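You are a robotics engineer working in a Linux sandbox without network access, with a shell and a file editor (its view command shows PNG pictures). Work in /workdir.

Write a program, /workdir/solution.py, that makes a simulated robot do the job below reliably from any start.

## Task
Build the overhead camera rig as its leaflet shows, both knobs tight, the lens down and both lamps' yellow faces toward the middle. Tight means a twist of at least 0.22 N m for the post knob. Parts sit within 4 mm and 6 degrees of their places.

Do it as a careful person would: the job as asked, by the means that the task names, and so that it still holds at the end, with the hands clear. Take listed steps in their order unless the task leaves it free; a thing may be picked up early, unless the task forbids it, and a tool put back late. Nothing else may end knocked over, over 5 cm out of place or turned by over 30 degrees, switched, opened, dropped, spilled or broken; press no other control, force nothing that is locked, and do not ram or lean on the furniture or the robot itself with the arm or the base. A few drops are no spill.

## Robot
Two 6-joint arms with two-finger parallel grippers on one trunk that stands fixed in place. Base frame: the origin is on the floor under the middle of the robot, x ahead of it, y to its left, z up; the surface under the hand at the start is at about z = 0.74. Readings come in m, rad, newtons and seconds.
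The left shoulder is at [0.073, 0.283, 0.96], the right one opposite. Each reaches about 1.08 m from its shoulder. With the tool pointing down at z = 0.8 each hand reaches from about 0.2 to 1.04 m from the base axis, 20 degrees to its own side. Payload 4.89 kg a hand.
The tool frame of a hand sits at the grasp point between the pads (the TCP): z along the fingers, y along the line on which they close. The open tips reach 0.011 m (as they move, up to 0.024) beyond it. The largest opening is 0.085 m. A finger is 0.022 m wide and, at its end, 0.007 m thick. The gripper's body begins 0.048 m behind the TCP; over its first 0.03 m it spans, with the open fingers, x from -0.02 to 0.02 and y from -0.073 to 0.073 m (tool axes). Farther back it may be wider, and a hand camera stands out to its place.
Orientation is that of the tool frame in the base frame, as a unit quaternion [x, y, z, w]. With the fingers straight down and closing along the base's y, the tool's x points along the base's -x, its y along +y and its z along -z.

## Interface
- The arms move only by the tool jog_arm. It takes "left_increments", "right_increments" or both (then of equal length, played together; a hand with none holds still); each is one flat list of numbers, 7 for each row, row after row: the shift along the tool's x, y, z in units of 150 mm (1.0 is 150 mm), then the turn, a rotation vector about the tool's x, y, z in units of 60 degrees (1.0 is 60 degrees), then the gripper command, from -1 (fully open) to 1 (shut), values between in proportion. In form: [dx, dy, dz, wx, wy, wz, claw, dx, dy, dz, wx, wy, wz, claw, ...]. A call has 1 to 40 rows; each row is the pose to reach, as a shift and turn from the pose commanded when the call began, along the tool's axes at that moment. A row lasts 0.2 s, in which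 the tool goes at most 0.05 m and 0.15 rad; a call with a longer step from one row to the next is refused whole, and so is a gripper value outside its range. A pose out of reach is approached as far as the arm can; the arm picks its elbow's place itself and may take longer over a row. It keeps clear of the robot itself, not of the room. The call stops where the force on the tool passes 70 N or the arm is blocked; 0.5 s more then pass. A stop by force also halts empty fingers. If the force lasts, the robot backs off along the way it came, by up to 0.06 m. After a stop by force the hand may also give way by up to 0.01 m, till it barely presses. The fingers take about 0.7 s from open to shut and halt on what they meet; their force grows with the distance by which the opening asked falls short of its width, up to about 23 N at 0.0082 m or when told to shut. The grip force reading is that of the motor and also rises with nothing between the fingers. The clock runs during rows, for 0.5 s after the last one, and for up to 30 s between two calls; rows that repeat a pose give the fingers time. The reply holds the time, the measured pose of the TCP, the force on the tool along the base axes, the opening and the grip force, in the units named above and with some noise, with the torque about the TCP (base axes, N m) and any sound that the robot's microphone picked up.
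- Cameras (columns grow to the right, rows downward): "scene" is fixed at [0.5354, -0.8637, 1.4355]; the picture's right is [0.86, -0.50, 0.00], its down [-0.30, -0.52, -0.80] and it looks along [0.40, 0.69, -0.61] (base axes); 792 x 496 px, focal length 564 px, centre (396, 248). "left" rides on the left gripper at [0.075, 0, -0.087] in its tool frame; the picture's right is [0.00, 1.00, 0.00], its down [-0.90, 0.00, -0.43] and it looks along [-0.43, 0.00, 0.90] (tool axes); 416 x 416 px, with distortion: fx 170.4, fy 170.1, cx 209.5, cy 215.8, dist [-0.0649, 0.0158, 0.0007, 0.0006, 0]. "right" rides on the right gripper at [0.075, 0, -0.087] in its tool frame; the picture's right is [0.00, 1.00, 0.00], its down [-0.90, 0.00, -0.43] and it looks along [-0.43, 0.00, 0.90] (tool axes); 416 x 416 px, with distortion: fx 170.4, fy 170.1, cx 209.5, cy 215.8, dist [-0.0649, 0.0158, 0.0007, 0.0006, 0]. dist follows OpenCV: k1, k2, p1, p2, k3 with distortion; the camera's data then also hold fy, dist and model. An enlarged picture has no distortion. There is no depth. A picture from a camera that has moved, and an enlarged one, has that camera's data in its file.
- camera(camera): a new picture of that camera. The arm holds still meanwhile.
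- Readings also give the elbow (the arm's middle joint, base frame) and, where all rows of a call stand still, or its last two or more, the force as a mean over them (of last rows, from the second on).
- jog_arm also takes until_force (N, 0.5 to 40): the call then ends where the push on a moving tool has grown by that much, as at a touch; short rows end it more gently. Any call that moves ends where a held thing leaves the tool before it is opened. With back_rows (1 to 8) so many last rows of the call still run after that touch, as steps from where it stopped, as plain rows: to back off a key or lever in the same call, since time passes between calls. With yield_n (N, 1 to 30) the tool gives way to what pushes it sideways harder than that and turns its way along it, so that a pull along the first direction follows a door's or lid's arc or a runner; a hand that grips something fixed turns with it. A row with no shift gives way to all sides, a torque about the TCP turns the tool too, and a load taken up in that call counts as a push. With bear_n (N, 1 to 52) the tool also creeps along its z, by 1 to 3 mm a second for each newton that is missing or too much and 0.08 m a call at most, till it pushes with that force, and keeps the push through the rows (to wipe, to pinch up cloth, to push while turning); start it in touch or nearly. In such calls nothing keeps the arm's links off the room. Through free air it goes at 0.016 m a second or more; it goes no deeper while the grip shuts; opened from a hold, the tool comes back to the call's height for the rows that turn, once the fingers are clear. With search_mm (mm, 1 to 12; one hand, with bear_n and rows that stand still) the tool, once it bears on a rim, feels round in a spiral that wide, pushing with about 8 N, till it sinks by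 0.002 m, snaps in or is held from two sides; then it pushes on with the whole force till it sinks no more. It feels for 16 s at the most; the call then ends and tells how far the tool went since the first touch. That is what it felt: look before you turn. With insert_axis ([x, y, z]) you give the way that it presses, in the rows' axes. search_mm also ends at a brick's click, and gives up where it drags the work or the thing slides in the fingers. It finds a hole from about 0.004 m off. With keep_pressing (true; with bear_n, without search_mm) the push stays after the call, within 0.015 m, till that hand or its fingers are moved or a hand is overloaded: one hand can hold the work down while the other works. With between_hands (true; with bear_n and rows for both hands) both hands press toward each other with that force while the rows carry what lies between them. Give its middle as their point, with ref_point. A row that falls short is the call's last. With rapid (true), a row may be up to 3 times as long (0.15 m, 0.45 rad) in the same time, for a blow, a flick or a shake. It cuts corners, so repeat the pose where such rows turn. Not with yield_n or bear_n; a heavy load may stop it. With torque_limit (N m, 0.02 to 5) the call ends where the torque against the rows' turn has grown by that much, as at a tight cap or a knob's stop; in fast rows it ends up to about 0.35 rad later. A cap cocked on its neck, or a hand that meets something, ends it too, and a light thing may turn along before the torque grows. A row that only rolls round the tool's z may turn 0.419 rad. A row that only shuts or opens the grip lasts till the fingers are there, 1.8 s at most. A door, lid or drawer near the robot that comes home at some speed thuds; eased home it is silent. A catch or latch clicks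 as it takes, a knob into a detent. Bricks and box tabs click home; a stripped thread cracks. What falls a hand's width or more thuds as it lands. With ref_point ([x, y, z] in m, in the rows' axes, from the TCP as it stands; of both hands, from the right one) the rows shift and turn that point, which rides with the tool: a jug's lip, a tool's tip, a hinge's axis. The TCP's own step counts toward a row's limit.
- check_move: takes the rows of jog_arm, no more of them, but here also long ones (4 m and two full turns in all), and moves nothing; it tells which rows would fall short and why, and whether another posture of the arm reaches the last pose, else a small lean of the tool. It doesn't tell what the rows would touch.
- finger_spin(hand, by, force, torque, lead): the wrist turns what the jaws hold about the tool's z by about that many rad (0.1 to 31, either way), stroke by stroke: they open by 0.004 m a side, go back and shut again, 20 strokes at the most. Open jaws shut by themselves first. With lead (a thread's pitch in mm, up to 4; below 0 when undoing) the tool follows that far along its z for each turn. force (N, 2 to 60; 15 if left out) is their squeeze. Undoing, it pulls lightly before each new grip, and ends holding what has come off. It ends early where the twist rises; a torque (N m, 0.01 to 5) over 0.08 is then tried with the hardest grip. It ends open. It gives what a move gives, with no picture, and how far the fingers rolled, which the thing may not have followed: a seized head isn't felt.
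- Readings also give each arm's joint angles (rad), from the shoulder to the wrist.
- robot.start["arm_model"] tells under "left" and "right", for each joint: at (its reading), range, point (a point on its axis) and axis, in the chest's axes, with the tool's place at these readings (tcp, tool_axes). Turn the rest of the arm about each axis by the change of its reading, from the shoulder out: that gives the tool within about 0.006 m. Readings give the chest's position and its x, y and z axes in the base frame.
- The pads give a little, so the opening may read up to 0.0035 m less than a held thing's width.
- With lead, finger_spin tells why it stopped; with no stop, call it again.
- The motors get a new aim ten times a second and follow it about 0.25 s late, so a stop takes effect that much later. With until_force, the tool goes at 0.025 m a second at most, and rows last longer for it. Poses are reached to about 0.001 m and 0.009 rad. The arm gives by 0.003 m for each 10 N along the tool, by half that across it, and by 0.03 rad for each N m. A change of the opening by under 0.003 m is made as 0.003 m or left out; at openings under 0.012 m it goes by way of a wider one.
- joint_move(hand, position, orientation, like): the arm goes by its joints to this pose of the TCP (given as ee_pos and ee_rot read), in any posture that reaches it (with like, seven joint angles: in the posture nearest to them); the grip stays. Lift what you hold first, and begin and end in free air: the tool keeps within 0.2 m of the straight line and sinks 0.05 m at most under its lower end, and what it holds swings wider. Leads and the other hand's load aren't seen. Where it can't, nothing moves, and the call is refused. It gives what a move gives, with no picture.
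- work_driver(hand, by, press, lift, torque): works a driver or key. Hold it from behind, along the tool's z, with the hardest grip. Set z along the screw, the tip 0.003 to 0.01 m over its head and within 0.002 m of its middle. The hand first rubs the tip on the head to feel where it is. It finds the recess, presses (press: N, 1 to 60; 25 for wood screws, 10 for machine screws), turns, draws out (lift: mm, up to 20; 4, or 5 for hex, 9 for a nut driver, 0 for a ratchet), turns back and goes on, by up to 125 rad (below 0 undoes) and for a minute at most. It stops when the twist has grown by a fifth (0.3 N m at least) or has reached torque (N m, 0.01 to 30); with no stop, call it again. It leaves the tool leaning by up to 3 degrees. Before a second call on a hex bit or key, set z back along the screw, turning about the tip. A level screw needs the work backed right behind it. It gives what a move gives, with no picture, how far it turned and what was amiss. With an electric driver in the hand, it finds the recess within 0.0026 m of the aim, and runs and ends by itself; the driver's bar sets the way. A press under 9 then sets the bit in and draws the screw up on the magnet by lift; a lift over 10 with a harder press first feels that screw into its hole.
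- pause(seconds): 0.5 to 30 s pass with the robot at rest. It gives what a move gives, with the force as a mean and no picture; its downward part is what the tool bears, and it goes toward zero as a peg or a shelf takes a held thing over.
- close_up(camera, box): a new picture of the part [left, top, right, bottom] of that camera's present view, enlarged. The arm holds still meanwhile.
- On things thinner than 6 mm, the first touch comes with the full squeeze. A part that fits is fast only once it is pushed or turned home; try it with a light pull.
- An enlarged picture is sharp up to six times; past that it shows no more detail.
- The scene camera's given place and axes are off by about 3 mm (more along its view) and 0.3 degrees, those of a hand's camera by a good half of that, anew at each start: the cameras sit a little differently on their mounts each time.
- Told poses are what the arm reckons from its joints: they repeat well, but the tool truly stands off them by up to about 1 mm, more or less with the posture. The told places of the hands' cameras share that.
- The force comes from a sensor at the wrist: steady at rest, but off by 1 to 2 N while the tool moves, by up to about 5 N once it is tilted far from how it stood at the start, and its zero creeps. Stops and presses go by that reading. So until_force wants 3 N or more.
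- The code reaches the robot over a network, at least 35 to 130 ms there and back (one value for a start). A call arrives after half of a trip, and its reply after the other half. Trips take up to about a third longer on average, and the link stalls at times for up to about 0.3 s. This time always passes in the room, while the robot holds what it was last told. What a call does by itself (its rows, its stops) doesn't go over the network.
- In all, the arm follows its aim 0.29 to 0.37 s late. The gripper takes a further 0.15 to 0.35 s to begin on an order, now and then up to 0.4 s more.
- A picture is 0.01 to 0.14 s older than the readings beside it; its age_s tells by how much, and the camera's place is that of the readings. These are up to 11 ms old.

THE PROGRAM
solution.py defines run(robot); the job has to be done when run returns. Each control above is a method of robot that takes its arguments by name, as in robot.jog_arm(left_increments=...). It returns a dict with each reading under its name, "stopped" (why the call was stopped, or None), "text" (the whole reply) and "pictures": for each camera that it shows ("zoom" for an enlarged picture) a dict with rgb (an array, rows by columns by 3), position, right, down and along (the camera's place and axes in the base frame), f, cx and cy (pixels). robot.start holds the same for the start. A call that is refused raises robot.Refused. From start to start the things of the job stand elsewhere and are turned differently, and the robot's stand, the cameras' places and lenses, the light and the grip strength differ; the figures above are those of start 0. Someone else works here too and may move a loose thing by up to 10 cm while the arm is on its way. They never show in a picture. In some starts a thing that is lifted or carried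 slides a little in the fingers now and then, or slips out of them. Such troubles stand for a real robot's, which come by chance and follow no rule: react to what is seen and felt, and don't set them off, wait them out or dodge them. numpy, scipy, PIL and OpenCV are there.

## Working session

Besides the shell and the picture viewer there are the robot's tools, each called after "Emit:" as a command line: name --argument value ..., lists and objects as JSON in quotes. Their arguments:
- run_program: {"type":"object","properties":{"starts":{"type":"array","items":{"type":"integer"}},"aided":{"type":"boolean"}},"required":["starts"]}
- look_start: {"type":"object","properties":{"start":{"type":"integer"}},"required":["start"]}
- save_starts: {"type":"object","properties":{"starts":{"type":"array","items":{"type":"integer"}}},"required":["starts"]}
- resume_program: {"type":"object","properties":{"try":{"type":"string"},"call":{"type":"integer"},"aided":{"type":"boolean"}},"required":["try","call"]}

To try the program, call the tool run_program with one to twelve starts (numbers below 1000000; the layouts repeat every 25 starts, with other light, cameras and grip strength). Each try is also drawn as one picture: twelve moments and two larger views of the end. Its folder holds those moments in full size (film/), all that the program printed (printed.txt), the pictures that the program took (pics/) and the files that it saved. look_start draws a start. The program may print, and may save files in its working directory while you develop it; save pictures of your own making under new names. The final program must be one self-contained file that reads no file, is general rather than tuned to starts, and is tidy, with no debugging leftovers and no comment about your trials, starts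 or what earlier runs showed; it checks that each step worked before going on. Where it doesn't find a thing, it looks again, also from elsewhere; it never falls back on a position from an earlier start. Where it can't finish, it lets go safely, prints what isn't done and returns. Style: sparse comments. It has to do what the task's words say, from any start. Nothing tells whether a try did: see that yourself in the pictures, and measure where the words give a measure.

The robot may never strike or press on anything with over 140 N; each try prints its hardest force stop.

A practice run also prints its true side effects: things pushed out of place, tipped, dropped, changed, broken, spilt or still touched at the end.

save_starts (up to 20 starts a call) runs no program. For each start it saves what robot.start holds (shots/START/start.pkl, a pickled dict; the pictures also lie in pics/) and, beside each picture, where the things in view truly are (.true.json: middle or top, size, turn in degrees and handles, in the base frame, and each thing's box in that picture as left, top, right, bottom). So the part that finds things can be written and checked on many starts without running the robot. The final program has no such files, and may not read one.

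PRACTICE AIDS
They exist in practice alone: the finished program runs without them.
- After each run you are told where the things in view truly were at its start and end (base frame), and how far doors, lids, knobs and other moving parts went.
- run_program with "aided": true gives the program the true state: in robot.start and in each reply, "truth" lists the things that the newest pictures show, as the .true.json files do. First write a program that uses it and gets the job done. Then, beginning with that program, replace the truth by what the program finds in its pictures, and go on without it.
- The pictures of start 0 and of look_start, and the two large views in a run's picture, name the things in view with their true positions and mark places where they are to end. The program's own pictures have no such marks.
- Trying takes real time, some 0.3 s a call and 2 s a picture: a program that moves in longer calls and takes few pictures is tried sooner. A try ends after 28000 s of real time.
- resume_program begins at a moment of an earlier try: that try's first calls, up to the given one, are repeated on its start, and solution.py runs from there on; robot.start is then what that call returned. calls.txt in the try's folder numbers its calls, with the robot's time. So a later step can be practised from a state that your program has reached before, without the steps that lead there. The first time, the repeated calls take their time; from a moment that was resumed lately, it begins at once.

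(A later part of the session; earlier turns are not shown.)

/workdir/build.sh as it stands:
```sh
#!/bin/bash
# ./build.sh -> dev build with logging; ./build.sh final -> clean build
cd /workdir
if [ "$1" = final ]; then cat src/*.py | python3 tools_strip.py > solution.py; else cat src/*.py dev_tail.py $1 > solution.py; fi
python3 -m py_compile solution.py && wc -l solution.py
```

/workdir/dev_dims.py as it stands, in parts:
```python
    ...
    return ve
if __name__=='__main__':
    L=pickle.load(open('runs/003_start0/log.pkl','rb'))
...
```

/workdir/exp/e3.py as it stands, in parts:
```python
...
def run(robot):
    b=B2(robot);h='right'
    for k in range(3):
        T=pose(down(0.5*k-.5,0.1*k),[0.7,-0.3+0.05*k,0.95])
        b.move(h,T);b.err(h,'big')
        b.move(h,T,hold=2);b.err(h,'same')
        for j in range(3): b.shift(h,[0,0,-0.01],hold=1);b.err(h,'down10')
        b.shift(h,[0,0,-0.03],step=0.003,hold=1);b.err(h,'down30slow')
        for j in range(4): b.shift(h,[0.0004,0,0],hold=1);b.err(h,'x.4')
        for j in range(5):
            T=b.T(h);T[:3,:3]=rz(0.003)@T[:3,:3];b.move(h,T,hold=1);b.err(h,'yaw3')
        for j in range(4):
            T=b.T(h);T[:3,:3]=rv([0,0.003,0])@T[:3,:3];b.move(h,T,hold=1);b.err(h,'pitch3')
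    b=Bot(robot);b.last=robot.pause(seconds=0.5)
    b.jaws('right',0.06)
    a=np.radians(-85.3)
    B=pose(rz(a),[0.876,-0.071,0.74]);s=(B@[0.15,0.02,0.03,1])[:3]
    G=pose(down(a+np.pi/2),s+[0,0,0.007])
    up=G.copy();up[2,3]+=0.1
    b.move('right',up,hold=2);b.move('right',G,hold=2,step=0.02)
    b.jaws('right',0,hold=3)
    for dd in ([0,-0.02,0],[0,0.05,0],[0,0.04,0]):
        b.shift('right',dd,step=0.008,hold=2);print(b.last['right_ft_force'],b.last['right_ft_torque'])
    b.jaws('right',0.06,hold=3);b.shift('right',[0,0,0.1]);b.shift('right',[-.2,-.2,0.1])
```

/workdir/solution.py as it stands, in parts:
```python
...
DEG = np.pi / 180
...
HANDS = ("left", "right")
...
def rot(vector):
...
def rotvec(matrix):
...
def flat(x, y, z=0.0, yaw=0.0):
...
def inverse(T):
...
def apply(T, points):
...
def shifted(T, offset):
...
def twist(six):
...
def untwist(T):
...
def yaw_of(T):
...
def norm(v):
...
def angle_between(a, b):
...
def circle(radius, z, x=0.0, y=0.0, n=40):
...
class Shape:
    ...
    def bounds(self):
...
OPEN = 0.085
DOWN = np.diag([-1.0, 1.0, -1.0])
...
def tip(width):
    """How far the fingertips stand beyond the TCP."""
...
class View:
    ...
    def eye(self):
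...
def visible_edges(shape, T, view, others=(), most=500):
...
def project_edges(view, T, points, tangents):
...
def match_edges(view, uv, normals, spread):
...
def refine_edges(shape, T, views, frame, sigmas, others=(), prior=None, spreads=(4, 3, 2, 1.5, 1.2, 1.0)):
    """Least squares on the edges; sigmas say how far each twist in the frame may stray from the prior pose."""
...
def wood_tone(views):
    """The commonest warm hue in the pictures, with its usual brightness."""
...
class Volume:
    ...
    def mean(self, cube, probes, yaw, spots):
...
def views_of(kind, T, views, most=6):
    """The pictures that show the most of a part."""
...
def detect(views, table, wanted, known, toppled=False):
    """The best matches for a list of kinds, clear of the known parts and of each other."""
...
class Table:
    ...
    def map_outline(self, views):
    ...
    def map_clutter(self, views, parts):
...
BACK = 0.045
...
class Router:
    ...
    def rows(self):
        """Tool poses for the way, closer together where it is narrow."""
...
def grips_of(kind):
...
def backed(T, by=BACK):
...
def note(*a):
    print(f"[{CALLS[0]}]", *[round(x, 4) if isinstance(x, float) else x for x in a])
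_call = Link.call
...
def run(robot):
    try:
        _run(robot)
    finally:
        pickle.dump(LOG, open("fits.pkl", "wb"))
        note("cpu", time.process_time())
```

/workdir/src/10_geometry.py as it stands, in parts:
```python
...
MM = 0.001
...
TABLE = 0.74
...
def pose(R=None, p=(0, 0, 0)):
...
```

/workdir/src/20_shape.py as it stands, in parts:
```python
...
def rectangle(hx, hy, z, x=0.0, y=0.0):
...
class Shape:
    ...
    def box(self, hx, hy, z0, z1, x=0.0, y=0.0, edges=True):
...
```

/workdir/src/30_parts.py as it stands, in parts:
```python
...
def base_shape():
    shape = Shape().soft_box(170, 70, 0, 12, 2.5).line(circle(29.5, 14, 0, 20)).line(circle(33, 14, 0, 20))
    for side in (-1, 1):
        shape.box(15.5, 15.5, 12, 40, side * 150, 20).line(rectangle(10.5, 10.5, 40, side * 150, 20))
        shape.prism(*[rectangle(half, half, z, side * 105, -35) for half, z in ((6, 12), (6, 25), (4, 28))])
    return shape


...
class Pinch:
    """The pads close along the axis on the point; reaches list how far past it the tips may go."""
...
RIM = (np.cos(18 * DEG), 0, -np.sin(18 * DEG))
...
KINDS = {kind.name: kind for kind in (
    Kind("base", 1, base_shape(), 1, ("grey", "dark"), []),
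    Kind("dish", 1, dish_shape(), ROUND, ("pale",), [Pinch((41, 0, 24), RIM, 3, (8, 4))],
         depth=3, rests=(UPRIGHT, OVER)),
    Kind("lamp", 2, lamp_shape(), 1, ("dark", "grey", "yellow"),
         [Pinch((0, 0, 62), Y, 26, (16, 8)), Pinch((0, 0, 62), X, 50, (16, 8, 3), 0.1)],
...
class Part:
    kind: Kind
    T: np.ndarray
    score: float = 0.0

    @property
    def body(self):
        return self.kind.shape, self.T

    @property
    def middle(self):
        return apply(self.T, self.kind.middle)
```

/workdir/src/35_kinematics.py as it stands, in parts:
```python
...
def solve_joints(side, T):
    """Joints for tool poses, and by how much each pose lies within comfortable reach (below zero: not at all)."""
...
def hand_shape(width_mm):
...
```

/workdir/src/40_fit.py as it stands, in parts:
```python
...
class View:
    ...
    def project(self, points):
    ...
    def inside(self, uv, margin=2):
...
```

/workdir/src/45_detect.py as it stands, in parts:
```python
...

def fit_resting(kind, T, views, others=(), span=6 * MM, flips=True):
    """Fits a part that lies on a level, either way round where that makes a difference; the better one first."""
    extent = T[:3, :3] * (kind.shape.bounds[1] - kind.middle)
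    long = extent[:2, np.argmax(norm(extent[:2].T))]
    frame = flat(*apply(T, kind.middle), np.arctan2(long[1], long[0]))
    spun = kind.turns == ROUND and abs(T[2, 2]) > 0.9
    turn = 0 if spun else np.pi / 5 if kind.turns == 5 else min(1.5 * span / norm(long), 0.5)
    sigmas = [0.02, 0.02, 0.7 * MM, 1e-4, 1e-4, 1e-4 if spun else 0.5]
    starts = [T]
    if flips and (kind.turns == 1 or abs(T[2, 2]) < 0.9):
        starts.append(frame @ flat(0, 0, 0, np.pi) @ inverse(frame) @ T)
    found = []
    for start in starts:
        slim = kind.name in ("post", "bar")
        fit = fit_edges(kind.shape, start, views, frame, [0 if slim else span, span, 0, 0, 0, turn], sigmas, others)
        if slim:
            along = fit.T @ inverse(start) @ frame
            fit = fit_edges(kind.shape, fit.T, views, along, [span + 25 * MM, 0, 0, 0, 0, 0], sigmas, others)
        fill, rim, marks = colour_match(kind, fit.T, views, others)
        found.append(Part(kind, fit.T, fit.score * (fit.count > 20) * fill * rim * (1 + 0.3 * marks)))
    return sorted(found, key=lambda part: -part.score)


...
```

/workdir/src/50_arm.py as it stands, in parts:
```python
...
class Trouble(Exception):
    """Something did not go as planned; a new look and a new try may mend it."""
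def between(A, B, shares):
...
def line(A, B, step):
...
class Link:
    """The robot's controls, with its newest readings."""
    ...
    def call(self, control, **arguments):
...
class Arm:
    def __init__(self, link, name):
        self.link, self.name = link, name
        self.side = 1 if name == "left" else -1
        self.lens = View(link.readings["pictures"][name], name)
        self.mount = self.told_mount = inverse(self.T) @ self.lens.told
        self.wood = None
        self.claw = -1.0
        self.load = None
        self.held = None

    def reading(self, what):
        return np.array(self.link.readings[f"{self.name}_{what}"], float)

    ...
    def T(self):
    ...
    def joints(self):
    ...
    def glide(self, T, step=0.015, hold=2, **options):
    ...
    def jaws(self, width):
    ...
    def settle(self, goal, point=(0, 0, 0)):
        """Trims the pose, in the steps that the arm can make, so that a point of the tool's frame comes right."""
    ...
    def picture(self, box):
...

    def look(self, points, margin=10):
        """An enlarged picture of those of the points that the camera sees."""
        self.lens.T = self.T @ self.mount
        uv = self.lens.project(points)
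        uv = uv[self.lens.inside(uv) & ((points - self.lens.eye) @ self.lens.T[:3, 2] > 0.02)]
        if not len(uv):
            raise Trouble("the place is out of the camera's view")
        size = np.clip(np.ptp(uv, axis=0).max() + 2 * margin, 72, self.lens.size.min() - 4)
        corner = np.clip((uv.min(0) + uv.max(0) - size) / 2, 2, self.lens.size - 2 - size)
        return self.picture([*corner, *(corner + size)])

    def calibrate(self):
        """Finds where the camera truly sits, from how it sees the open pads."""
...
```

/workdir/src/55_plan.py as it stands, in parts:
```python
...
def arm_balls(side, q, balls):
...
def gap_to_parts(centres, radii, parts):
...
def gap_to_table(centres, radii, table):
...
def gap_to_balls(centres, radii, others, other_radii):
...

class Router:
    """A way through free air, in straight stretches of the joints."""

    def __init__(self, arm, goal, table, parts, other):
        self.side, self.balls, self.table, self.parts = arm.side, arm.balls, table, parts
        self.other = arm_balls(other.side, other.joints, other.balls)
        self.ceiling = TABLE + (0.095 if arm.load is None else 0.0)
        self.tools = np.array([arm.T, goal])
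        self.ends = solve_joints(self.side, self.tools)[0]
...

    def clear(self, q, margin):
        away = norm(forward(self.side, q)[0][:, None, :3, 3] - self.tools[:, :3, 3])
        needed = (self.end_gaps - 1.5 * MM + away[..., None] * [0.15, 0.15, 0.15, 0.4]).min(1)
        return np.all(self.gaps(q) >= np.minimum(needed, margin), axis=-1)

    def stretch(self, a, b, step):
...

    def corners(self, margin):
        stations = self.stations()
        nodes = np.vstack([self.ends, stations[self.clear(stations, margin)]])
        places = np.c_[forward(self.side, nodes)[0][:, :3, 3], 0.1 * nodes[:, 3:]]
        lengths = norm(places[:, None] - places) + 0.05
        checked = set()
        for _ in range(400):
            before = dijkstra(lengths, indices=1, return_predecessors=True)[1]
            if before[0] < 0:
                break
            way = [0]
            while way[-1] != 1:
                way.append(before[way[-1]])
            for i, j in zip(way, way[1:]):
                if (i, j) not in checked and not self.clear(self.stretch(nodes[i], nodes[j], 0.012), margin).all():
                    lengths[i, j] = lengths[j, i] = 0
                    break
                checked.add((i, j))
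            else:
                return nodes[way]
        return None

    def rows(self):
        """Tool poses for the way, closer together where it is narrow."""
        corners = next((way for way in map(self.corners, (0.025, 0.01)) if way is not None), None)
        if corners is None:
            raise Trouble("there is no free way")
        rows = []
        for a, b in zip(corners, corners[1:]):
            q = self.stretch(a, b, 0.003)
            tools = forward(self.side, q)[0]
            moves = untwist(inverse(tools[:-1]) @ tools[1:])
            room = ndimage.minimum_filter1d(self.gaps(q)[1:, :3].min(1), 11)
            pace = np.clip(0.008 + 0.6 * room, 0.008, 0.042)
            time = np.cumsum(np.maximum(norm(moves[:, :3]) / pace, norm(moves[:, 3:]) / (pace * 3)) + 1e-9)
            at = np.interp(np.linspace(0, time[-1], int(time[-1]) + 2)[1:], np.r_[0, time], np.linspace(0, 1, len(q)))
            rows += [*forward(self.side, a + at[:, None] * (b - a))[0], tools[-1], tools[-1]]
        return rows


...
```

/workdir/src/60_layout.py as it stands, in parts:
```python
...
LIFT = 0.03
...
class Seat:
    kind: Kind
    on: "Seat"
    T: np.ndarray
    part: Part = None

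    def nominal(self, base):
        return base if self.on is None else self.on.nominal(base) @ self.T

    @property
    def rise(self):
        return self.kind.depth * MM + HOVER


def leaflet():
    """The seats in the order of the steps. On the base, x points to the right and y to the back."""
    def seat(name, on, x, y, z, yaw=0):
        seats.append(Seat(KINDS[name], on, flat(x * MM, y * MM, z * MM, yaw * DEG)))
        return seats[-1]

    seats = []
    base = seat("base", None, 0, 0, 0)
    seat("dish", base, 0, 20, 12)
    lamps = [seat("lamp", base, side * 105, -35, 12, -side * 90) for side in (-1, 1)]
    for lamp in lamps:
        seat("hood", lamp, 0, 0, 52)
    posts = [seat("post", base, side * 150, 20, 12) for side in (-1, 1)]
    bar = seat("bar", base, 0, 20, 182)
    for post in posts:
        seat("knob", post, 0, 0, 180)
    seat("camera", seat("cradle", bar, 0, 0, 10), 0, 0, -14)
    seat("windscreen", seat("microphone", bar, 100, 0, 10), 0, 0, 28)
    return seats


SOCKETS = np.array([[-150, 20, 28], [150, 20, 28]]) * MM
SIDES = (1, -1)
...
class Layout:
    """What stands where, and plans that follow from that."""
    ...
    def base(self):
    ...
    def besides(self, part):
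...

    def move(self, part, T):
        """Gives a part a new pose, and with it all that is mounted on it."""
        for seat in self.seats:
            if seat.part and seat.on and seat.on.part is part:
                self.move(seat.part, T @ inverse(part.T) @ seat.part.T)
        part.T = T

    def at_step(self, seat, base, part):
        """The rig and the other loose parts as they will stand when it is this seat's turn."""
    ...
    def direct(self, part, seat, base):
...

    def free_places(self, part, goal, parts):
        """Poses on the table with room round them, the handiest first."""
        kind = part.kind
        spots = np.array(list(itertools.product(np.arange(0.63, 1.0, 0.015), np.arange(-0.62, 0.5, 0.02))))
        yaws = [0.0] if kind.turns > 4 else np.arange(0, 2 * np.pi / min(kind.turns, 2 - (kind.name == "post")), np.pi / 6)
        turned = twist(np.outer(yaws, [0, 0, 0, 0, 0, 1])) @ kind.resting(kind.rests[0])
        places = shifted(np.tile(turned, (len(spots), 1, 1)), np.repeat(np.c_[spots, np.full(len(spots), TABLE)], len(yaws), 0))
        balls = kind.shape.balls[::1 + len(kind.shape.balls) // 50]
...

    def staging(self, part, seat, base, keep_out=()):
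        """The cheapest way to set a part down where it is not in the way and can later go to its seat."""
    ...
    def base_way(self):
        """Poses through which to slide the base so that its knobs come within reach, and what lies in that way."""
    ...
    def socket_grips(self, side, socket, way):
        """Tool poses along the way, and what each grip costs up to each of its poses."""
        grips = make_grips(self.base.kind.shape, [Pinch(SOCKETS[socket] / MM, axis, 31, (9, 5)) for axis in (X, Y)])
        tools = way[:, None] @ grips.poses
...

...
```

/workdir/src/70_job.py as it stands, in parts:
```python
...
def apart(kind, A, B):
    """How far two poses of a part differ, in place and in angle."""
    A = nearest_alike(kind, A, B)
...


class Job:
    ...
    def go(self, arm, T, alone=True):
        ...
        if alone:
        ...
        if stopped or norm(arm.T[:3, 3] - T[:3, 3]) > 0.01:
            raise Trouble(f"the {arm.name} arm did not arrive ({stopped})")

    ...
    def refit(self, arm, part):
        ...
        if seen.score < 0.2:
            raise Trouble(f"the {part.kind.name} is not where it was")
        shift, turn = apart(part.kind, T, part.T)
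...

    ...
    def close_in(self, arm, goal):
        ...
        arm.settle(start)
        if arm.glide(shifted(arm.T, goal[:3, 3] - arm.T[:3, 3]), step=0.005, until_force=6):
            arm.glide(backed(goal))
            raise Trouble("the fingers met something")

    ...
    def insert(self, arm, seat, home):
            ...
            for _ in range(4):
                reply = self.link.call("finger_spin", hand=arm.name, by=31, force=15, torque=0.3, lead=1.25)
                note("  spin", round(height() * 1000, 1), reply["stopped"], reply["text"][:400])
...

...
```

```bash
cd /workdir
python3 - <<'EOF'
import re
p='src/55_plan.py'; s=open(p).read()
a=s.index('class Router:'); b=s.index('    def clear(self, q, margin):')
s=s[:a]+'''class Space:
    """The room round an arm with its load."""

    def __init__(self, arm, table, parts, other):
        self.side, self.balls, self.table, self.parts = arm.side, arm.balls, table, parts
        self.other = arm_balls(other.side, other.joints, other.balls)
        self.ceiling = TABLE + (0.095 if arm.load is None else 0.0)
        self.margins = (0.025, 0.01) if arm.load is None else (0.04, 0.022, 0.01)

    def gaps(self, q):
        centres, radii = arm_balls(self.side, q, self.balls)
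        return np.stack([gap_to_parts(centres, radii, self.parts), gap_to_table(centres, radii, self.table),
                         gap_to_balls(centres, radii, *self.other) - 0.02,
                         (centres[..., 2] - radii).min(-1) - self.ceiling + 0.02], axis=-1)

    def allows(self, tools, margin):
        q, spare = solve_joints(self.side, tools)
        return (spare > 0) & (self.gaps(q)[..., :3].min(-1) > margin)


class Router:
    """A way through free air, in straight stretches of the joints."""

    def __init__(self, space, start, goal):
        self.side, self.balls, self.gaps, self.margins = space.side, space.balls, space.gaps, space.margins
        self.tools = np.array([start, goal])
        self.ends, spare = solve_joints(self.side, self.tools)
        self.end_gaps = self.gaps(self.ends)
        if spare[1] < -4 * MM or self.end_gaps[1, :3].min() < -MM:
            raise Trouble("the hand has no room where it is to go")

'''+s[b:]
s=s.replace('''    def corners(self, margin):
        stations = self.stations()
''','''    def corners(self, margin):
        if self.clear(self.stretch(*self.ends, 0.008), margin).all():
            return self.ends
        stations = self.stations()
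''').replace("map(self.corners, (0.025, 0.01))","map(self.corners, self.margins)")
open(p,'w').write(s)

p='src/30_parts.py'; s=open(p).read()
s=s.replace("shape.box(15.5, 15.5, 12, 40, side * 150, 20).line(rectangle(10.5, 10.5, 40, side * 150, 20))","shape.box(15.4, 15.4, 12, 40, side * 150, 20).line(rectangle(10.4, 10.4, 40, side * 150, 20))")
s=s.replace("Pinch((41, 0, 24), RIM, 3, (8, 4))","Pinch((41, 0, 24), RIM, 7, (8, 4))")
open(p,'w').write(s)

p='src/45_detect.py'; s=open(p).read()
s=s.replace("def fit_resting(kind, T, views, others=(), span=6 * MM, flips=True):","def fit_resting(kind, T, views, others=(), span=6 * MM, flips=True, rise=0.7 * MM, tilt=1e-4):")
s=s.replace("sigmas = [0.02, 0.02, 0.7 * MM, 1e-4, 1e-4, 1e-4 if spun else 0.5]","sigmas = [0.02, 0.02, rise, tilt, tilt, 1e-4 if spun else 0.5]")
open(p,'w').write(s)

p='src/50_arm.py'; s=open(p).read()
a=s.index('    def look(self, points, margin=10):'); b=s.index('        if not len(uv):')
s=s[:a]+'''    def sees(self, tool, points, bodies):
        """Which of the points the camera would show with the tool at that pose."""
        self.lens.T = tool @ self.mount
        hidden = self.lens.hidden(points, [(hand_shape(round(self.width / MM)), tool), *bodies])
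        return self.lens.inside(self.lens.project(points), 8) & ~hidden

    def look(self, points, margin=10):
        """An enlarged picture of those of the points that the camera sees."""
        self.lens.T = self.T @ self.mount
        uv = self.lens.project(points)
        uv = uv[self.lens.inside(uv) & ((points - self.lens.eye) @ self.lens.T[:3, 2] > 0.02)]
'''+s[b:]
open(p,'w').write(s)
EOF
python3 dev_plan.py 2>&1 | head -30; sed -n 1,60p dev_plan.py
```

```text
from dev_common import *
import time
def lean(T): return np.arccos(np.clip(-T[2,2],-1,1))/DEG
for s in map(int,sys.argv[1:]):
    L=Layout();L.table,L.parts=load_scene(s);L.seats[0].part=[p for p in L.parts if p.kind.name=='base'][0]
    t=time.time();pulled,goal,way,blockers=L.base_way()
    out=[f'{s} base {L.base.T[:2,3]*1000} -> {goal[:2,3]*1000} {yaw_of(goal)/DEG:.0f} pull {norm(pulled[:3,3]-L.base.T[:3,3]):.2f} {time.time()-t:.0f}s']
    for p in blockers:
        seat=[x for x in L.seats if x.kind is p.kind][-1]
        c,first,place=L.staging(p,seat,goal,[Part(L.base.kind,T) for T in way[::2]])
        out.append(f'[block {p.kind.name} {c:.1f} {None if place is None else place[:2,3]}]')
        if place is not None: p.T=place
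    for g,h in((pulled,1),(goal,2)):
        for _ in range(4):
            if norm(untwist(inverse(g)@L.base.T))<1e-3: break
            try: w,holds=L.drag(g,h)
            except Trouble as e: out.append(str(e));L.base.T=g;break
            L.base.T=w[-1];out.append(f'drag{h} {len(w)-1}/6 '+','.join(f'{lean(v[0][0]):.0f}' for v in holds.values()))
    for seat in L.seats[1:]:
        c,p=min(((L.direct(p,seat,L.base.T),p) for p in L.loose if p.kind is seat.kind),key=lambda r:r[0].cost)
        txt=f'{seat.kind.name[:4]} {c.cost:.1f}'
        if c.cost>2:
            cc,first,place=L.staging(p,seat,L.base.T);txt+=f' STAGE {cc:.1f}'
            if place is not None: p.T=place;c=L.direct(p,seat,L.base.T);txt+=f' then {c.cost:.1f}'
        out.append(txt+f"{'L' if c.side>0 else 'R'}{lean(c.take):.0f}/{lean(c.put):.0f}")
        seat.part=p;p.T=seat.nominal(L.base.T)
    print(' | '.join(out),f'{time.time()-t:.0f}s',flush=True)
```

```bash
cd /workdir && grep -n "class Space\|class Router\|def sees\|rise=0.7\|15.4, 15.4" src/*.py && cat par.sh
```

```text
src/30_parts.py:8:        shape.box(15.4, 15.4, 12, 40, side * 150, 20).line(rectangle(10.4, 10.4, 40, side * 150, 20))
src/45_detect.py:132:def fit_resting(kind, T, views, others=(), span=6 * MM, flips=True, rise=0.7 * MM, tilt=1e-4):
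src/50_arm.py:126:    def sees(self, tool, points, bodies):
src/55_plan.py:35:class Space:
src/55_plan.py:55:class Router:
#!/bin/bash
export OMP_NUM_THREADS=1
python3 $1 0 1 2 3 4 5 > /tmp/a.txt 2>&1 & python3 $1 6 7 8 9 10 11 > /tmp/b.txt 2>&1; wait; cat /tmp/a.txt /tmp/b.txt
```

```bash
cd /workdir && python3 - <<'EOF'
p='src/60_layout.py'; s=open(p).read()
s=s.replace('''    part: Part = None

    def nominal''','''    part: Part = None
    studs: tuple = ()

    def nominal''')
s=s.replace('''    bar = seat("bar", base, 0, 20, 182)
''','''    bar = seat("bar", base, 0, 20, 182)
    bar.studs = posts
''')
s=s.replace('''    def free_places(self, part, goal, parts):''','''    def order_twins(self):
        """Of two like seats, the one farther from the parts comes first, so that the other is not in the way."""
        def rank(seat):
            places = [part.middle for part in self.parts if part.kind is seat.kind]
            return list(KINDS).index(seat.kind.name), -norm(seat.nominal(self.base.T)[:3, 3] - np.mean(places, axis=0))
        self.seats.sort(key=rank)

    def pairing(self, kind):
        """The open seats of a kind, each with the loose part that suits it best and the direct carry."""
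        seats = [seat for seat in self.seats if seat.kind is kind and not seat.part]
        parts = [part for part in self.loose if part.kind is kind]
        carries = {(seat, part): self.direct(part, seat, self.base.T) for seat in seats for part in parts}
        order = min(itertools.permutations(parts), key=lambda order: sum(min(carries[pair].cost, 4) for pair in zip(seats, order)))
        return [(seat, part, carries[seat, part]) for seat, part in zip(seats, order)]

    def shut_in(self, part, seat):
        """Whether the rig will keep the hands from a part when its turn comes."""
        takes = self.takes(part, part.T, sum(self.at_step(seat, self.base.T, part), []))
        return min((take.costs + grips_of(part.kind).costs).min() for take in takes.values()) > 1.5

    def free_places(self, part, goal, parts):''')
s=s.replace("Pinch(SOCKETS[socket] / MM, axis, 31, (9, 5))","Pinch(SOCKETS[socket] / MM, axis, 30.8, (9, 5))")
open(p,'w').write(s)
EOF
rm src/70_job.py
cat > src/70_hands.py <<'EOF'


# ---------------------------------------------------------------- looking closely, taking and putting

VIEW_OFFSETS = np.array(list(itertools.product((BACK, 0.075), (0, 0.03, 0.07), (0, -0.04, 0.04), (0.028, 0.014, 0))))
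HOPS = np.vstack([np.zeros((1, 3)), circle(2.2, 0, n=6)[[0, 3, 1, 4, 2, 5]], circle(4.2, 0, n=10)]) * MM


def nearest_alike(kind, T, reference):
    copies = T @ kind.symmetries
    return copies[np.sum(copies[:, :3, :3] * reference[:3, :3], axis=(1, 2)).argmax()]


def apart(kind, A, B):
    """How far two poses of a part differ, in place and in angle."""
    A = nearest_alike(kind, A, B)
    angle = angle_between(A[:3, 2], B[:3, 2]) if kind.turns > 4 else norm(rotvec(A[:3, :3].T @ B[:3, :3]))
    return norm(apply(A, kind.middle) - apply(B, kind.middle)), angle


def padded(points, margin):
    return np.vstack([points + margin * d for d in (X, Y, Z, -X, -Y, -Z)])


def outline_of(part):
    corners = part.kind.shape.corners
    return apply(part.T, corners[::1 + len(corners) // 60])


class Hands:
    def __init__(self, robot):
        self.link = Link(robot)
        self.arms = {arm.side: arm for arm in (Arm(self.link, name) for name in HANDS)}
        self.layout = Layout()

    def space(self, arm):
        return Space(arm, self.layout.table, self.layout.besides(arm.load), self.arms[-arm.side])

    def go(self, arm, T):
        stopped = arm.play(Router(self.space(arm), arm.T, T).rows())
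        if stopped or norm(arm.T[:3, 3] - T[:3, 3]) > 0.01:
            raise Trouble(f"the {arm.name} arm did not arrive ({stopped})")

    def park(self, arm):
        T = pose(DOWN, (0.44, arm.side * 0.6, 1.06))
        if norm(arm.T[:3, 3] - T[:3, 3]) > 0.02:
            self.go(arm, T)

    def engage(self, side, opening):
        """The arm of that side, with the other one out of its way."""
        self.park(self.arms[-side])
        self.arms[side].jaws(opening)
        return self.arms[side]

    def bodies_besides(self, *parts):
        return [part.body for part in self.layout.parts if part not in parts]

    def stereo(self, arm, tools, part, points, margin):
        """Two enlarged pictures of points on a part, from either side of a spot near one of the tool poses."""
        offsets = np.tile(VIEW_OFFSETS, (len(tools), 1))
        back, rise, along, aside = offsets.T[..., None]
        tools = np.repeat(tools, len(VIEW_OFFSETS), axis=0)
        tools = shifted(tools, Z * rise - tools[:, :3, 2] * back + tools[:, :3, 0] * along)
        pairs = np.stack([shifted(tools, side * tools[:, :3, 1] * aside) for side in SIDES], axis=1)
        costs = 5 * norm((tools @ arm.mount)[:, :3, 3] - points.mean(0)) - 30 * aside[:, 0] + 2 * np.abs(along[:, 0])
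        costs[~self.space(arm).allows(pairs, 0.012).all(1)] = np.inf
        best, bodies = (np.inf, backed(np.stack([tools[0]] * 2), 0)), self.bodies_besides(part)
        for k in np.argsort(costs):
            if costs[k] >= best[0]:
                break
            hidden = 1 - np.mean([arm.sees(T, points, bodies) for T in pairs[k]])
            best = min(best, (costs[k] + 1.5 * hidden + 9 * (hidden > 0.97), pairs[k]), key=lambda option: option[0])
        views = []
        for T in sorted(best[1], key=lambda T: norm(T[:3, 3] - arm.T[:3, 3])):
            self.go(arm, T)
            views.append(arm.look(padded(points, margin), margin=2))
        return views

    def measure_loose(self, arm, part, tool):
        """Measures a loose part anew from close by; tells whether it lay about as thought."""
        views = self.stereo(arm, [tool], part, outline_of(part), 12 * MM)
        level = abs(outline_of(part)[:, 2].min() - TABLE) < 5 * MM and not part.askew
        found = fit_resting(part.kind, part.T, views, self.bodies_besides(part), 8 * MM, True, 3 * MM, 1e-4 if level else 0.1)
        seen = max(found, key=lambda other: other.score * (1 if apart(part.kind, other.T, part.T)[1] < 1 else 0.8))
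        T = nearest_alike(part.kind, seen.T, part.T)
        note("  loose", part.kind.name, [round(other.score, 2) for other in found], step(flat(*part.middle), T, part.T))
        if seen.score < 0.2:
            self.layout.forget(part)
            raise Trouble(f"the {part.kind.name} is not where it was")
        shift, turn = apart(part.kind, T, part.T)
        self.layout.move(part, T)
        return shift < 7 * MM and turn < 8 * DEG

    def measure_fixed(self, arm, part, tools, site, radius):
        """The pose of a part of the rig as this arm sees it round the site."""
        shape = part.kind.shape
        points = apply(part.T, shape.corners)
        points = points[norm(points - site) < radius]
        views = self.stereo(arm, tools, part, points[::1 + len(points) // 40], 8 * MM)
        tilt = MM / norm(shape.bounds[1] - part.kind.middle)
        frame = pose(None, site)
        fit = fit_edges(shape, part.T, views, frame, [4.5 * MM] * 3 + [0] * 3, [3 * MM] * 3 + [tilt, tilt, 2 * tilt],
                        self.bodies_besides(part))
        note("  fixed", part.kind.name, round(fit.score, 2), fit.count, step(frame, fit.T, part.T), fit.sigma[:3] * 1000)
        return fit

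    def check_load(self, arm):
        """Makes sure that the load is still held, and follows it if it has slid; tells whether it has."""
        part, shape = arm.load, arm.load.kind.shape
        if not arm.holds:
            raise Trouble(f"the {part.kind.name} has left the fingers")
        part.T = arm.T @ arm.held
        frame = arm.T @ flat(0, 0, tip(arm.width) - 8 * MM)
        play = 0.05 if part.kind.turns > 4 else 0.008
        loose = [4 * MM, 0.5 * MM, 4 * MM, play, 0.1, play]
        view = arm.look(padded(outline_of(part), 6 * MM), margin=2)
        firm = refine_edges(shape, part.T, [view], frame, [0.4 * MM] * 3 + [0.005] * 3)
        fit = fit_edges(shape, part.T, [view], frame, [6 * MM, 0, 6 * MM, 0, 6 * DEG, 0], loose)
        if fit.score < 0.55:
            view = arm.look(padded(outline_of(part), 0.035), margin=2)
            wide = fit_edges(shape, shifted(part.T, -Z * 0.01), [view], frame, [0.025, 0, 0.03, 0, 0.6, 0],
                             [0.03, 0.5 * MM, 0.03, play, 0.5, play])
            view = arm.look(padded(outline_of(Part(part.kind, wide.T)), 6 * MM), margin=2)
            fit = max(fit, refine_edges(shape, wide.T, [view], frame, loose), key=lambda fit: fit.score)
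        slid = fit.score > 1.1 * firm.score + 0.02
        T = fit.T if slid else firm.T
        note("  load", "SLID" * slid, round(firm.score, 2), round(fit.score, 2), step(frame, firm.T, part.T), step(frame, fit.T, part.T), arm.width, arm.force)
        if fit.score < 0.22:
            raise Trouble(f"the {part.kind.name} does not show in the fingers")
        if norm(outline_of(Part(part.kind, T)) - outline_of(part)).max() > 0.6 * MM:
            part.T, arm.held = T, inverse(arm.T) @ T
        return slid

    def close_in(self, arm, goal):
        self.go(arm, backed(goal))
        start = backed(goal, 0.028)
        stopped = arm.glide(start, step=0.005, until_force=8)
        if not stopped:
            arm.settle(start)
            stopped = arm.glide(shifted(arm.T, goal[:3, 3] - arm.T[:3, 3]), step=0.004, until_force=6)
        if stopped:
            arm.glide(backed(goal))
            raise Trouble("the fingers met something")

    def take(self, arm, part, carry):
        """Lifts a part; tells if instead it lay so differently that a new plan is needed."""
        grip = inverse(part.T) @ carry.take
        if not self.measure_loose(arm, part, carry.take):
            return False
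        self.close_in(arm, part.T @ grip)
        arm.jaws(0)
        note("  grip", arm.name, arm.width, carry.width, untwist(inverse(part.T @ grip) @ arm.T) * 1000)
        if not -0.2 * carry.width - 3 * MM < arm.width - carry.width < 3 * MM:
            raise Trouble(f"the fingers did not get the {part.kind.name}")
        arm.load, arm.grip_width = part, arm.width
        arm.held = twist(untwist(inverse(arm.T) @ part.T @ grip) * [1, 0, 1, 0, 1, 0]) @ inverse(grip)
        arm.glide(shifted(arm.T, Z * LIFT), step=0.008)
        self.check_load(arm)
        return True

    def bring(self, arm, T, height):
        """Carries the load to that height over a pose, high at first in case it has slid."""
        for _ in range(4):
            high = shifted(T, Z * (height + np.arange(0.03, -0.001, -0.01))[:, None]) if False else None
            tools = np.array([shifted(T, Z * (height + extra)) @ inverse(arm.held) for extra in (0.035, 0.02, 0.008, 0)])
            self.go(arm, tools[self.space(arm).allows(tools, 0.0).argmax()])
            if self.check_load(arm):
                continue
            if not arm.glide(tools[-1], step=0.005, until_force=6) and not self.check_load(arm):
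                return
        raise Trouble(f"the {arm.load.kind.name} does not stay put in the fingers")

    def lower(self, arm, by, force):
        return arm.glide(shifted(arm.T, -Z * by), step=0.0013, hold=0, until_force=force)

    def let_go(self, arm, opening):
        arm.load.T = arm.T @ arm.held
        arm.jaws(opening)
        arm.load = None
        arm.glide(backed(arm.T), step=0.01)

    def insert(self, arm, home):
        """Lowers the load into its seat; where it meets the rim, it tries the places round about."""
        kind = arm.load.kind
        depth = kind.depth * MM

        def height():
            return (arm.T @ arm.held)[2, 3] - home[2, 3]

        ahead = arm.T[:3, 0] - arm.T[:3, 2] * np.sign(arm.T[2, 0])
        for hop in apply(flat(0, 0, 0, np.arctan2(ahead[1], ahead[0])), HOPS):
            entry = shifted(home, hop + Z * (depth + 5 * MM)) @ inverse(arm.held)
            arm.glide(entry, step=0.005)
            arm.settle(entry, arm.held[:3, 3])
            zero, twist0, off = arm.force, arm.reading("ft_torque"), step(home, arm.T @ arm.held, home)
            stopped = self.lower(arm, depth + 10 * MM, 7)
            note("  probe", hop[:2] * 1000, off, "->", round(height() * 1000, 1), bool(stopped), arm.force - zero, (arm.reading("ft_torque") - twist0) * 100)
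            if kind.name == "knob":
                return
            if 2.5 * MM < height() < depth - 4 * MM:
                stopped = self.lower(arm, height() + 5 * MM, 25)
                note("  push", round(height() * 1000, 1), bool(stopped), arm.force - zero)
            if not stopped or not arm.holds:
                raise Trouble(f"the {kind.name} did not meet its seat")
            if height() < 2.5 * MM:
                return
            arm.glide(shifted(arm.T, Z * (depth + 5 * MM - height())), step=0.005)
            self.check_load(arm)
        raise Trouble(f"the {kind.name} does not go into its seat")

    def tighten(self, arm, home):
        for _ in range(4):
            reply = self.link.call("finger_spin", hand=arm.name, by=31, force=15, torque=0.3, lead=1.25)
            height = (arm.T @ arm.held)[2, 3] - home[2, 3]
            note("  spin", round(height * 1000, 1), reply["stopped"], reply["text"][:500])
            if reply["stopped"] or height < MM:
                break
EOF
sed -i '/if False else None/d' src/70_hands.py
cat > src/80_job.py <<'EOF'


# ---------------------------------------------------------------- the job

SURVEY_SPOTS = {1: ((0.56, 0.42), (0.79, 0.42), (0.77, 0.12), (0.56, 0.12)),
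                -1: ((0.56, -0.48), (0.79, -0.48), (0.77, -0.18), (0.56, -0.18))}
TILES = ((4, 10, 212, 218), (204, 10, 412, 218), (4, 130, 212, 338), (204, 130, 412, 338))
TRIES = 6


class Job(Hands):
    def pictures_of_table(self, side):
        arm, views = self.engage(side, OPEN), []
        R = rot(-15 * DEG * Y) @ DOWN
        for x, y in SURVEY_SPOTS[side]:
            self.go(arm, pose(R, np.array([x, y, 1.15]) - R @ arm.mount[:3, 3]))
            if arm.mount is arm.told_mount:
                arm.calibrate()
            views += [arm.picture(box) for box in TILES]
        if arm.wood is None:
            arm.wood = wood_tone(views)
        for view in views:
            view.wood = arm.wood
        return views

    def survey(self):
        layout = self.layout
        views = [view for side in SIDES for view in self.pictures_of_table(side)]
        first = not layout.parts
        if first:
            layout.table.map_outline(views)
        for part in layout.loose:
            seen = fit_resting(part.kind, part.T, views_of(part.kind, part.T, views), self.bodies_besides(part), flips=False)[0]
            if seen.score < 0.3:
                note("gone", part.kind.name, round(seen.score, 2))
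                layout.forget(part)
        for toppled in (False, True)[not first:]:
            if layout.missing:
                found = detect(views, layout.table, layout.missing, layout.parts, toppled)
                layout.parts += found
                note("found", [(part.kind.name, round(part.score, 2), part.middle * 1000, part.T[2, :3]) for part in found] if toppled else len(found))
        layout.table.map_clutter(views, layout.parts)
        if layout.missing:
            raise Trouble("not found: " + ", ".join(kind.name for kind in layout.missing))

    def stage(self, part, carry, place):
        """Sets a part down at another place on the table."""
        if carry is None:
            raise Trouble(f"the {part.kind.name} cannot be taken as it lies")
        arm = self.engage(carry.side, carry.take_opening)
        if self.take(arm, part, carry):
            self.set_down(arm, nearest_alike(part.kind, place, carry.put @ arm.held), carry.put_opening)

    def set_down(self, arm, place, opening):
        part = arm.load
        self.bring(arm, place, 8 * MM)
        self.lower(arm, 14 * MM, 4)
        note("  set down", (arm.T @ arm.held)[2, 3] - place[2, 3], arm.force)
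        tool = arm.T
        self.let_go(arm, opening)
        part.T, part.askew = place, False
        self.measure_loose(arm, part, tool)

    def drag(self, goal, hands):
        layout = self.layout
        for _ in range(5):
            shift, turn = apart(layout.base.kind, layout.base.T, goal)
            if shift < 5 * MM and turn < 1.5 * DEG:
                return
            way, holds = layout.drag(goal, hands)
            grips = {self.arms[side]: inverse(way[0]) @ tools[0] for side, (tools, _) in holds.items()}
            for arm in self.arms.values():
                self.park(arm)
            for arm, grip in grips.items():
                arm.jaws(holds[arm.side][1].min())
                tool = layout.base.T @ grip
                fit = self.measure_fixed(arm, layout.base, [tool], tool[:3, 3], 0.1)
                if fit.score < 0.25:
                    raise Trouble("the base is not where it was")
                self.close_in(arm, fit.T @ grip)
                arm.jaws(0)
                if abs(arm.width - 30.8 * MM) > 3 * MM:
                    raise Trouble("the fingers did not get the socket")
            start = layout.base.T
            count = int(max(norm(apply(way[-1], SOCKETS) - apply(start, SOCKETS))) / 0.006) + 1
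            poses = between(start, way[-1], np.minimum(np.arange(1, count + 3) / count, 1))
            stopped = self.link.play({arm: list(poses @ inverse(start) @ arm.T) for arm in grips})
            note("  dragged", stopped, [arm.force for arm in grips])
            layout.move(layout.base, way[-1])
            for arm in grips:
                arm.jaws(holds[arm.side][1].min())
            views = []
            for arm in grips:
                arm.glide(backed(arm.T), step=0.01)
                views.append(arm.look(padded(outline_of(layout.base), 0.01)))
            seen = fit_resting(layout.base.kind, layout.base.T, views, self.bodies_besides(layout.base), 8 * MM, False)[0]
            note("  base", round(seen.score, 2), seen.T[:3, 3] * 1000, yaw_of(seen.T) / DEG)
            layout.move(layout.base, seen.T)
        raise Trouble("the base does not come to its place")

    def place_base(self):
        layout = self.layout
        layout.seats[0].part = next(part for part in layout.parts if part.kind.name == "base")
        for _ in range(6):
            pulled, goal, way, blockers = layout.base_way()
            if not blockers:
                break
            seat = [seat for seat in layout.seats if seat.kind is blockers[0].kind][-1]
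            note("BLOCKER", seat.kind.name)
            self.stage(blockers[0], *layout.staging(blockers[0], seat, goal, [Part(layout.base.kind, T) for T in way[::2]])[1:])
        else:
            raise Trouble("the base's way does not come clear")
        self.drag(pulled, 1)
        self.drag(goal, 2)
        layout.order_twins()

    def fetch_far_parts(self):
        """Brings forward what the rig would shut in."""
        layout = self.layout
        for part in layout.loose:
            seat = [seat for seat in layout.seats if seat.kind is part.kind][-1]
            if layout.shut_in(part, seat):
                cost, carry, place = layout.staging(part, seat, layout.base.T)
                note("FETCH", part.kind.name, cost)
                if cost < 3:
                    self.stage(part, carry, place)

    def find_seat(self, arm, seat, tool):
        """Where a part has to end, as the arm that brings it sees the place."""
        home = seat.on.part.T @ seat.T
        mouth = home[:3, 3] + Z * seat.kind.depth * MM
        anchors = [(stud.part, apply(stud.part.T, Z * 192 * MM), 0.03) for stud in seat.studs]
        anchors = anchors or [(seat.on.part, mouth, max(0.04, norm(seat.kind.shape.bounds[1, :2]) + 0.012))]
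        found = []
        for part, site, radius in anchors:
            tools = [shifted(tool, (site - mouth) * share) for share in ((0, 0.4, 0.8, 1.2) if seat.studs else (0,))]
            fit = self.measure_fixed(arm, part, tools, site, radius)
            if fit.score < 0.25:
                raise Trouble(f"the {part.kind.name} is not where it was")
            found.append(apply(fit.T @ inverse(part.T), site))
        along = found[1] - found[0] if seat.studs else (fit.T @ seat.T)[:3, 0]
        return flat(*(np.mean(found, axis=0) - Z * seat.kind.depth * MM), np.arctan2(along[1], along[0]))

    def mount(self, seat, part, carry):
        kind = part.kind
        arm = self.engage(carry.side, carry.take_opening)
        home = self.find_seat(arm, seat, carry.put)
        if not self.take(arm, part, carry):
            return
        turned = nearest_alike(kind, home, carry.put @ arm.held)
        self.bring(arm, turned, kind.depth * MM + 6 * MM)
        self.insert(arm, turned)
        if kind.name == "knob":
            self.tighten(arm, turned)
        tool = arm.T
        self.let_go(arm, carry.put_opening)
        part.T, part.askew = home, False
        fit = self.measure_fixed(arm, part, [tool], part.middle, 0.2)
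        shift, turn = apart(kind, fit.T, home)
        note("  VERIFY", kind.name, round(fit.score, 2), round(shift * 1000, 1), round(turn / DEG, 1))
        if fit.score < 0.22 or shift > 3.5 * MM or turn > 5 * DEG:
            self.layout.forget(part)
            raise Trouble(f"the {kind.name} does not sit right")
        seat.part, part.T = part, fit.T

    def assemble(self):
        layout = self.layout
        for kind in KINDS.values():
            if kind.name in ("dish", "post") and any(part.kind is kind for part in layout.loose):
                self.fetch_far_parts()
            for _ in range(8):
                if all(seat.part for seat in layout.seats if seat.kind is kind):
                    break
                seat, part, carry = layout.pairing(kind)[0]
                cost, first, place = layout.staging(part, seat, layout.base.T) if carry.cost > 2 else (np.inf, None, None)
                if np.isfinite(carry.cost) and carry.cost < cost + 1:
                    note("MOUNT", kind.name, round(carry.cost, 2), carry.side, "lean", [round(np.arccos(-T[2, 2]) / DEG) for T in (carry.take, carry.put)], "t", self.link.readings["t"])
                    self.mount(seat, part, carry)
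                else:
                    note("STAGE", kind.name, cost)
                    self.stage(part, first, place)
            else:
                raise Trouble(f"the {kind.name} does not get to its seat")

    def free_hands(self):
        for arm in self.arms.values():
            if arm.load and arm.holds:
                raise SystemExit("still holding")
            if arm.load:
                self.layout.forget(arm.load)
                arm.load = None
            if arm.claw > 0.99:
                arm.jaws(min(OPEN, arm.width + 0.014))
                arm.glide(backed(arm.T), step=0.005, until_force=10)

    def work(self):
        self.free_hands()
        self.survey()
        if len(self.layout.rig) < 2:
            self.place_base()
        self.assemble()
        for arm in self.arms.values():
            self.park(arm)


def run(robot):
    job = Job(robot)
    for _ in range(TRIES):
        try:
            job.work()
            return
        except Trouble as trouble:
            print("Trouble:", trouble)
    print("Not done:", ", ".join(seat.kind.name for seat in job.layout.seats if not seat.part))
EOF
python3 - <<'EOF'
p='src/30_parts.py'; s=open(p).read()
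s=s.replace('''    score: float = 0.0

    @property
    def body''','''    score: float = 0.0
    askew: bool = False

    @property
    def body''')
open(p,'w').write(s)
p='src/50_arm.py'; s=open(p).read()
s=s.replace('''        self.held = None

''','''        self.held = None
        self.grip_width = 0.0

''',1)
s=s.replace('''    @property
    def balls(self):''','''    @property
    def holds(self):
        return self.width > 0.4 * self.grip_width

    @property
    def balls(self):''')
open(p,'w').write(s)
p='src/60_layout.py'; s=open(p).read()
s=s.replace('''    def move(self, part, T):''','''    def forget(self, part):
        self.parts = self.besides(part)

    def move(self, part, T):''')
open(p,'w').write(s)
EOF
cat > dev_tail.py <<'EOF'


# dev only
import pickle, sys, time, traceback
np.set_printoptions(precision=1, suppress=True, linewidth=200)
LOG = []
CALLS = [0]
OUT = open("log.txt", "w")
def note(*a):
    print(f"[{CALLS[0]}]", *[round(float(x), 4) if isinstance(x, float) else x for x in a], file=OUT, flush=True)
def print(*a, _print=print, **k):
    if "file" not in k: note("PRINT", *a)
    _print(*a, **k)
def step(frame, A, B):
    return untwist(inverse(frame) @ A @ inverse(B) @ frame) * 1000
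_call = Link.call
def _logged(self, control, **kw):
    r = _call(self, control, **kw)
    CALLS[0] += 1
    low = r["text"].lower()
    if any(w in low for w in ("sound", "click", "thud", "crack", "heard", "microphone")): note("TEXT", [l for l in r["text"].split("\n") if not l.startswith(("left", "right", "chest", "t:"))])
    if r["stopped"] and "until_force" not in kw: note("STOP", control, r["stopped"])
    return r
Link.call = _logged
_picture = Arm.picture
def _pic(self, box):
    v = _picture(self, box); v.number = CALLS[0]; v.width = self.width * 1000
    return v
Arm.picture = _pic
def _name(shape):
    return next((k.name for k in KINDS.values() if k.shape is shape), None)
VIEWS = {}
def _pack(v):
    if v.number not in VIEWS:
        d = {k: x for k, x in v.__dict__.items() if k not in ("cache", "blinds")}
        d["rgb"] = cv2.imencode(".png", v.rgb)[1]
        VIEWS[v.number] = d
    return v.number
_fit = fit_edges
def fit_edges(shape, T, views, frame, spans, sigmas, others=()):
    fit = _fit(shape, T, views, frame, spans, sigmas, others)
    if len(views) <= 2 and _name(shape) and views and views[0].number > CALLS[0] - 8 and sys._getframe(2).f_code.co_name not in ("detect", "survey"):
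        LOG.append(dict(call=views[-1].number, kind=_name(shape), prior=T, frame=frame, spans=spans, sigmas=sigmas, fit=fit.T, score=fit.score,
                        others=[(_name(s), U) for s, U in others], why=sys._getframe(1).f_code.co_name, views=[_pack(v) for v in views]))
    return fit
STATES = {}
SURVEYS = []
def _state(job):
    L = job.layout
    return dict(parts=[(p.kind.name, p.T, p.score, p.askew) for p in L.parts], table=dict(L.table.__dict__, cells=None, gaps=L.table.gaps.astype(np.float16)),
                seats=[(s.kind.name, s.nominal(np.eye(4)), L.parts.index(s.part) if s.part in L.parts else None) for s in L.seats],
                arms={k: (a.mount, a.told_mount, a.wood, a.claw) for k, a in job.arms.items()})
def _checkpoint(name):
    inner = getattr(Job, name)
    def outer(self, *a, **k):
        STATES[CALLS[0]] = _state(self)
        return inner(self, *a, **k)
    setattr(Job, name, outer)
for _n in ("mount", "stage", "survey"): _checkpoint(_n)
_table = Job.pictures_of_table
def _tab(self, *a):
    views = _table(self, *a)
    if self.layout.parts: SURVEYS.append([_pack(v) for v in views])
    return views
Job.pictures_of_table = _tab
_run = run
def run(robot):
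    try:
        _run(robot)
    except BaseException:
        print(traceback.format_exc()[-600:])
    finally:
        pickle.dump(dict(fits=LOG, views=VIEWS, states=STATES, surveys=SURVEYS), open("fits.pkl", "wb"))
        note("cpu", time.process_time())
EOF
cat > tools_fits.py <<'EOF'
"""python tools_fits.py RUNDIR out.png [calls...]  -> sheet of logged fits (call = its last picture; suffix r = raw, p = prior)"""
import sys
from dev_common import *
def load_run(folder):
    D=pickle.load(open(folder+'/fits.pkl','rb'))
    class Lazy(dict):
        def __missing__(self,n):
            d=D['views'][n]; v=View.__new__(View); v.__dict__.update(d); v.rgb=cv2.imdecode(d['rgb'],1); v.cache={}
            v.blinds=[(hand_shape(round(v.width)),v.tool)]; self[n]=v; return v
    D['view']=Lazy()
    for e in D['fits']:
        e['shape']=KINDS[e['kind']].shape; e['bodies']=[(KINDS[n].shape,U) for n,U in e['others'] if n]
    return D
def load_layout(state):
    L=Layout(); cells=L.table.cells; L.table.__dict__.update(state['table']); L.table.cells=cells; L.table.gaps=L.table.gaps.astype(float)
    L.parts=[Part(KINDS[n],T,s,a) for n,T,s,a in state['parts']]; seats=[]
    for n,T,k in state['seats']:
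        seat=next(s for s in L.seats if s.kind.name==n and norm(s.nominal(np.eye(4))[:3,3]-T[:3,3])<.01); seats.append(seat)
        seat.part=None if k is None else L.parts[k]
    L.seats=seats
    return L
def show(v,e,size=620,raw=False,T=None):
    scale=size/v.size[0]
    im=cv2.resize((255*(v.rgb/255.)**0.7).astype(np.uint8),None,fx=scale,fy=scale,interpolation=cv2.INTER_CUBIC)
    if not raw:
        T=e['fit'] if T is None else T
        P,t=visible_edges(e['shape'],T,v,e['bodies'])
        if len(P):
            uv,n=project_edges(v,T,P,t);o,w=match_edges(v,uv,n,1.0)
            for (a,b),ww in zip((uv+.5)*scale-.5,w): cv2.circle(im,(int(round(a*8)),int(round(b*8))),6,(0,255,0) if ww>.4 else (255,0,255),-1,cv2.LINE_AA,3)
    label=f"{v.number} {e['why']} {e['kind']} {e['score']:.2f}" if e else str(v.number)
    cv2.putText(im,label,(4,16),0,.5,(255,255,255),3);cv2.putText(im,label,(4,16),0,.5,(0,0,0),1)
    return im
def grid(ims,cols,out):
    h=max(i.shape[0] for i in ims);w=max(i.shape[1] for i in ims)
    S=np.zeros((h*(-(-len(ims)//cols)),w*cols,3),np.uint8)
    for k,i in enumerate(ims): S[k//cols*h:k//cols*h+i.shape[0],k%cols*w:k%cols*w+i.shape[1]]=i
    cv2.imwrite(out,S[...,::-1])
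if __name__=='__main__':
    import os
    if os.path.exists(sys.argv[2]): os.remove(sys.argv[2])
    items=[]; runs={}
    for a in sys.argv[3:]:
        folder=sys.argv[1]
        if ':' in a: s,a=a.split(':'); folder+='_start'+s
        D=runs[folder]=runs.get(folder) or load_run(folder)
        c=int(a.rstrip('rp1')) if not a[-1].isdigit() else int(a); c=int(''.join(ch for ch in a if ch.isdigit()))
        es=[e for e in D['fits'] if c-2<=e['call']<=c]
        if not es: print('none',a); continue
        last=max(e['call'] for e in es); e=max((e for e in es if e['call']==last),key=lambda e:e['score'])
        items+=[(D['view'][n],e,'r' in a,e['prior'] if 'p' in a else None) for n in (e['views'][-1:] if 'o' in a else e['views'])]
    size=520 if len(items)<=6 else 400
    grid([show(v,e,size,raw,T) for v,e,raw,T in items],min(len(items),3 if len(items)<=6 else 4),sys.argv[2])
EOF
sed -i "s/c=int(a.rstrip('rp1')) if not a\[-1\].isdigit() else int(a); //" tools_fits.py
cat >> dev_common.py <<'EOF'
def note(*a): print(*a)
def step(frame, A, B): return untwist(inverse(frame) @ A @ inverse(B) @ frame) * 1000
EOF
./build.sh && python3 -m pyflakes solution.py 2>/dev/null | head
```

```text
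2046 solution.py
```

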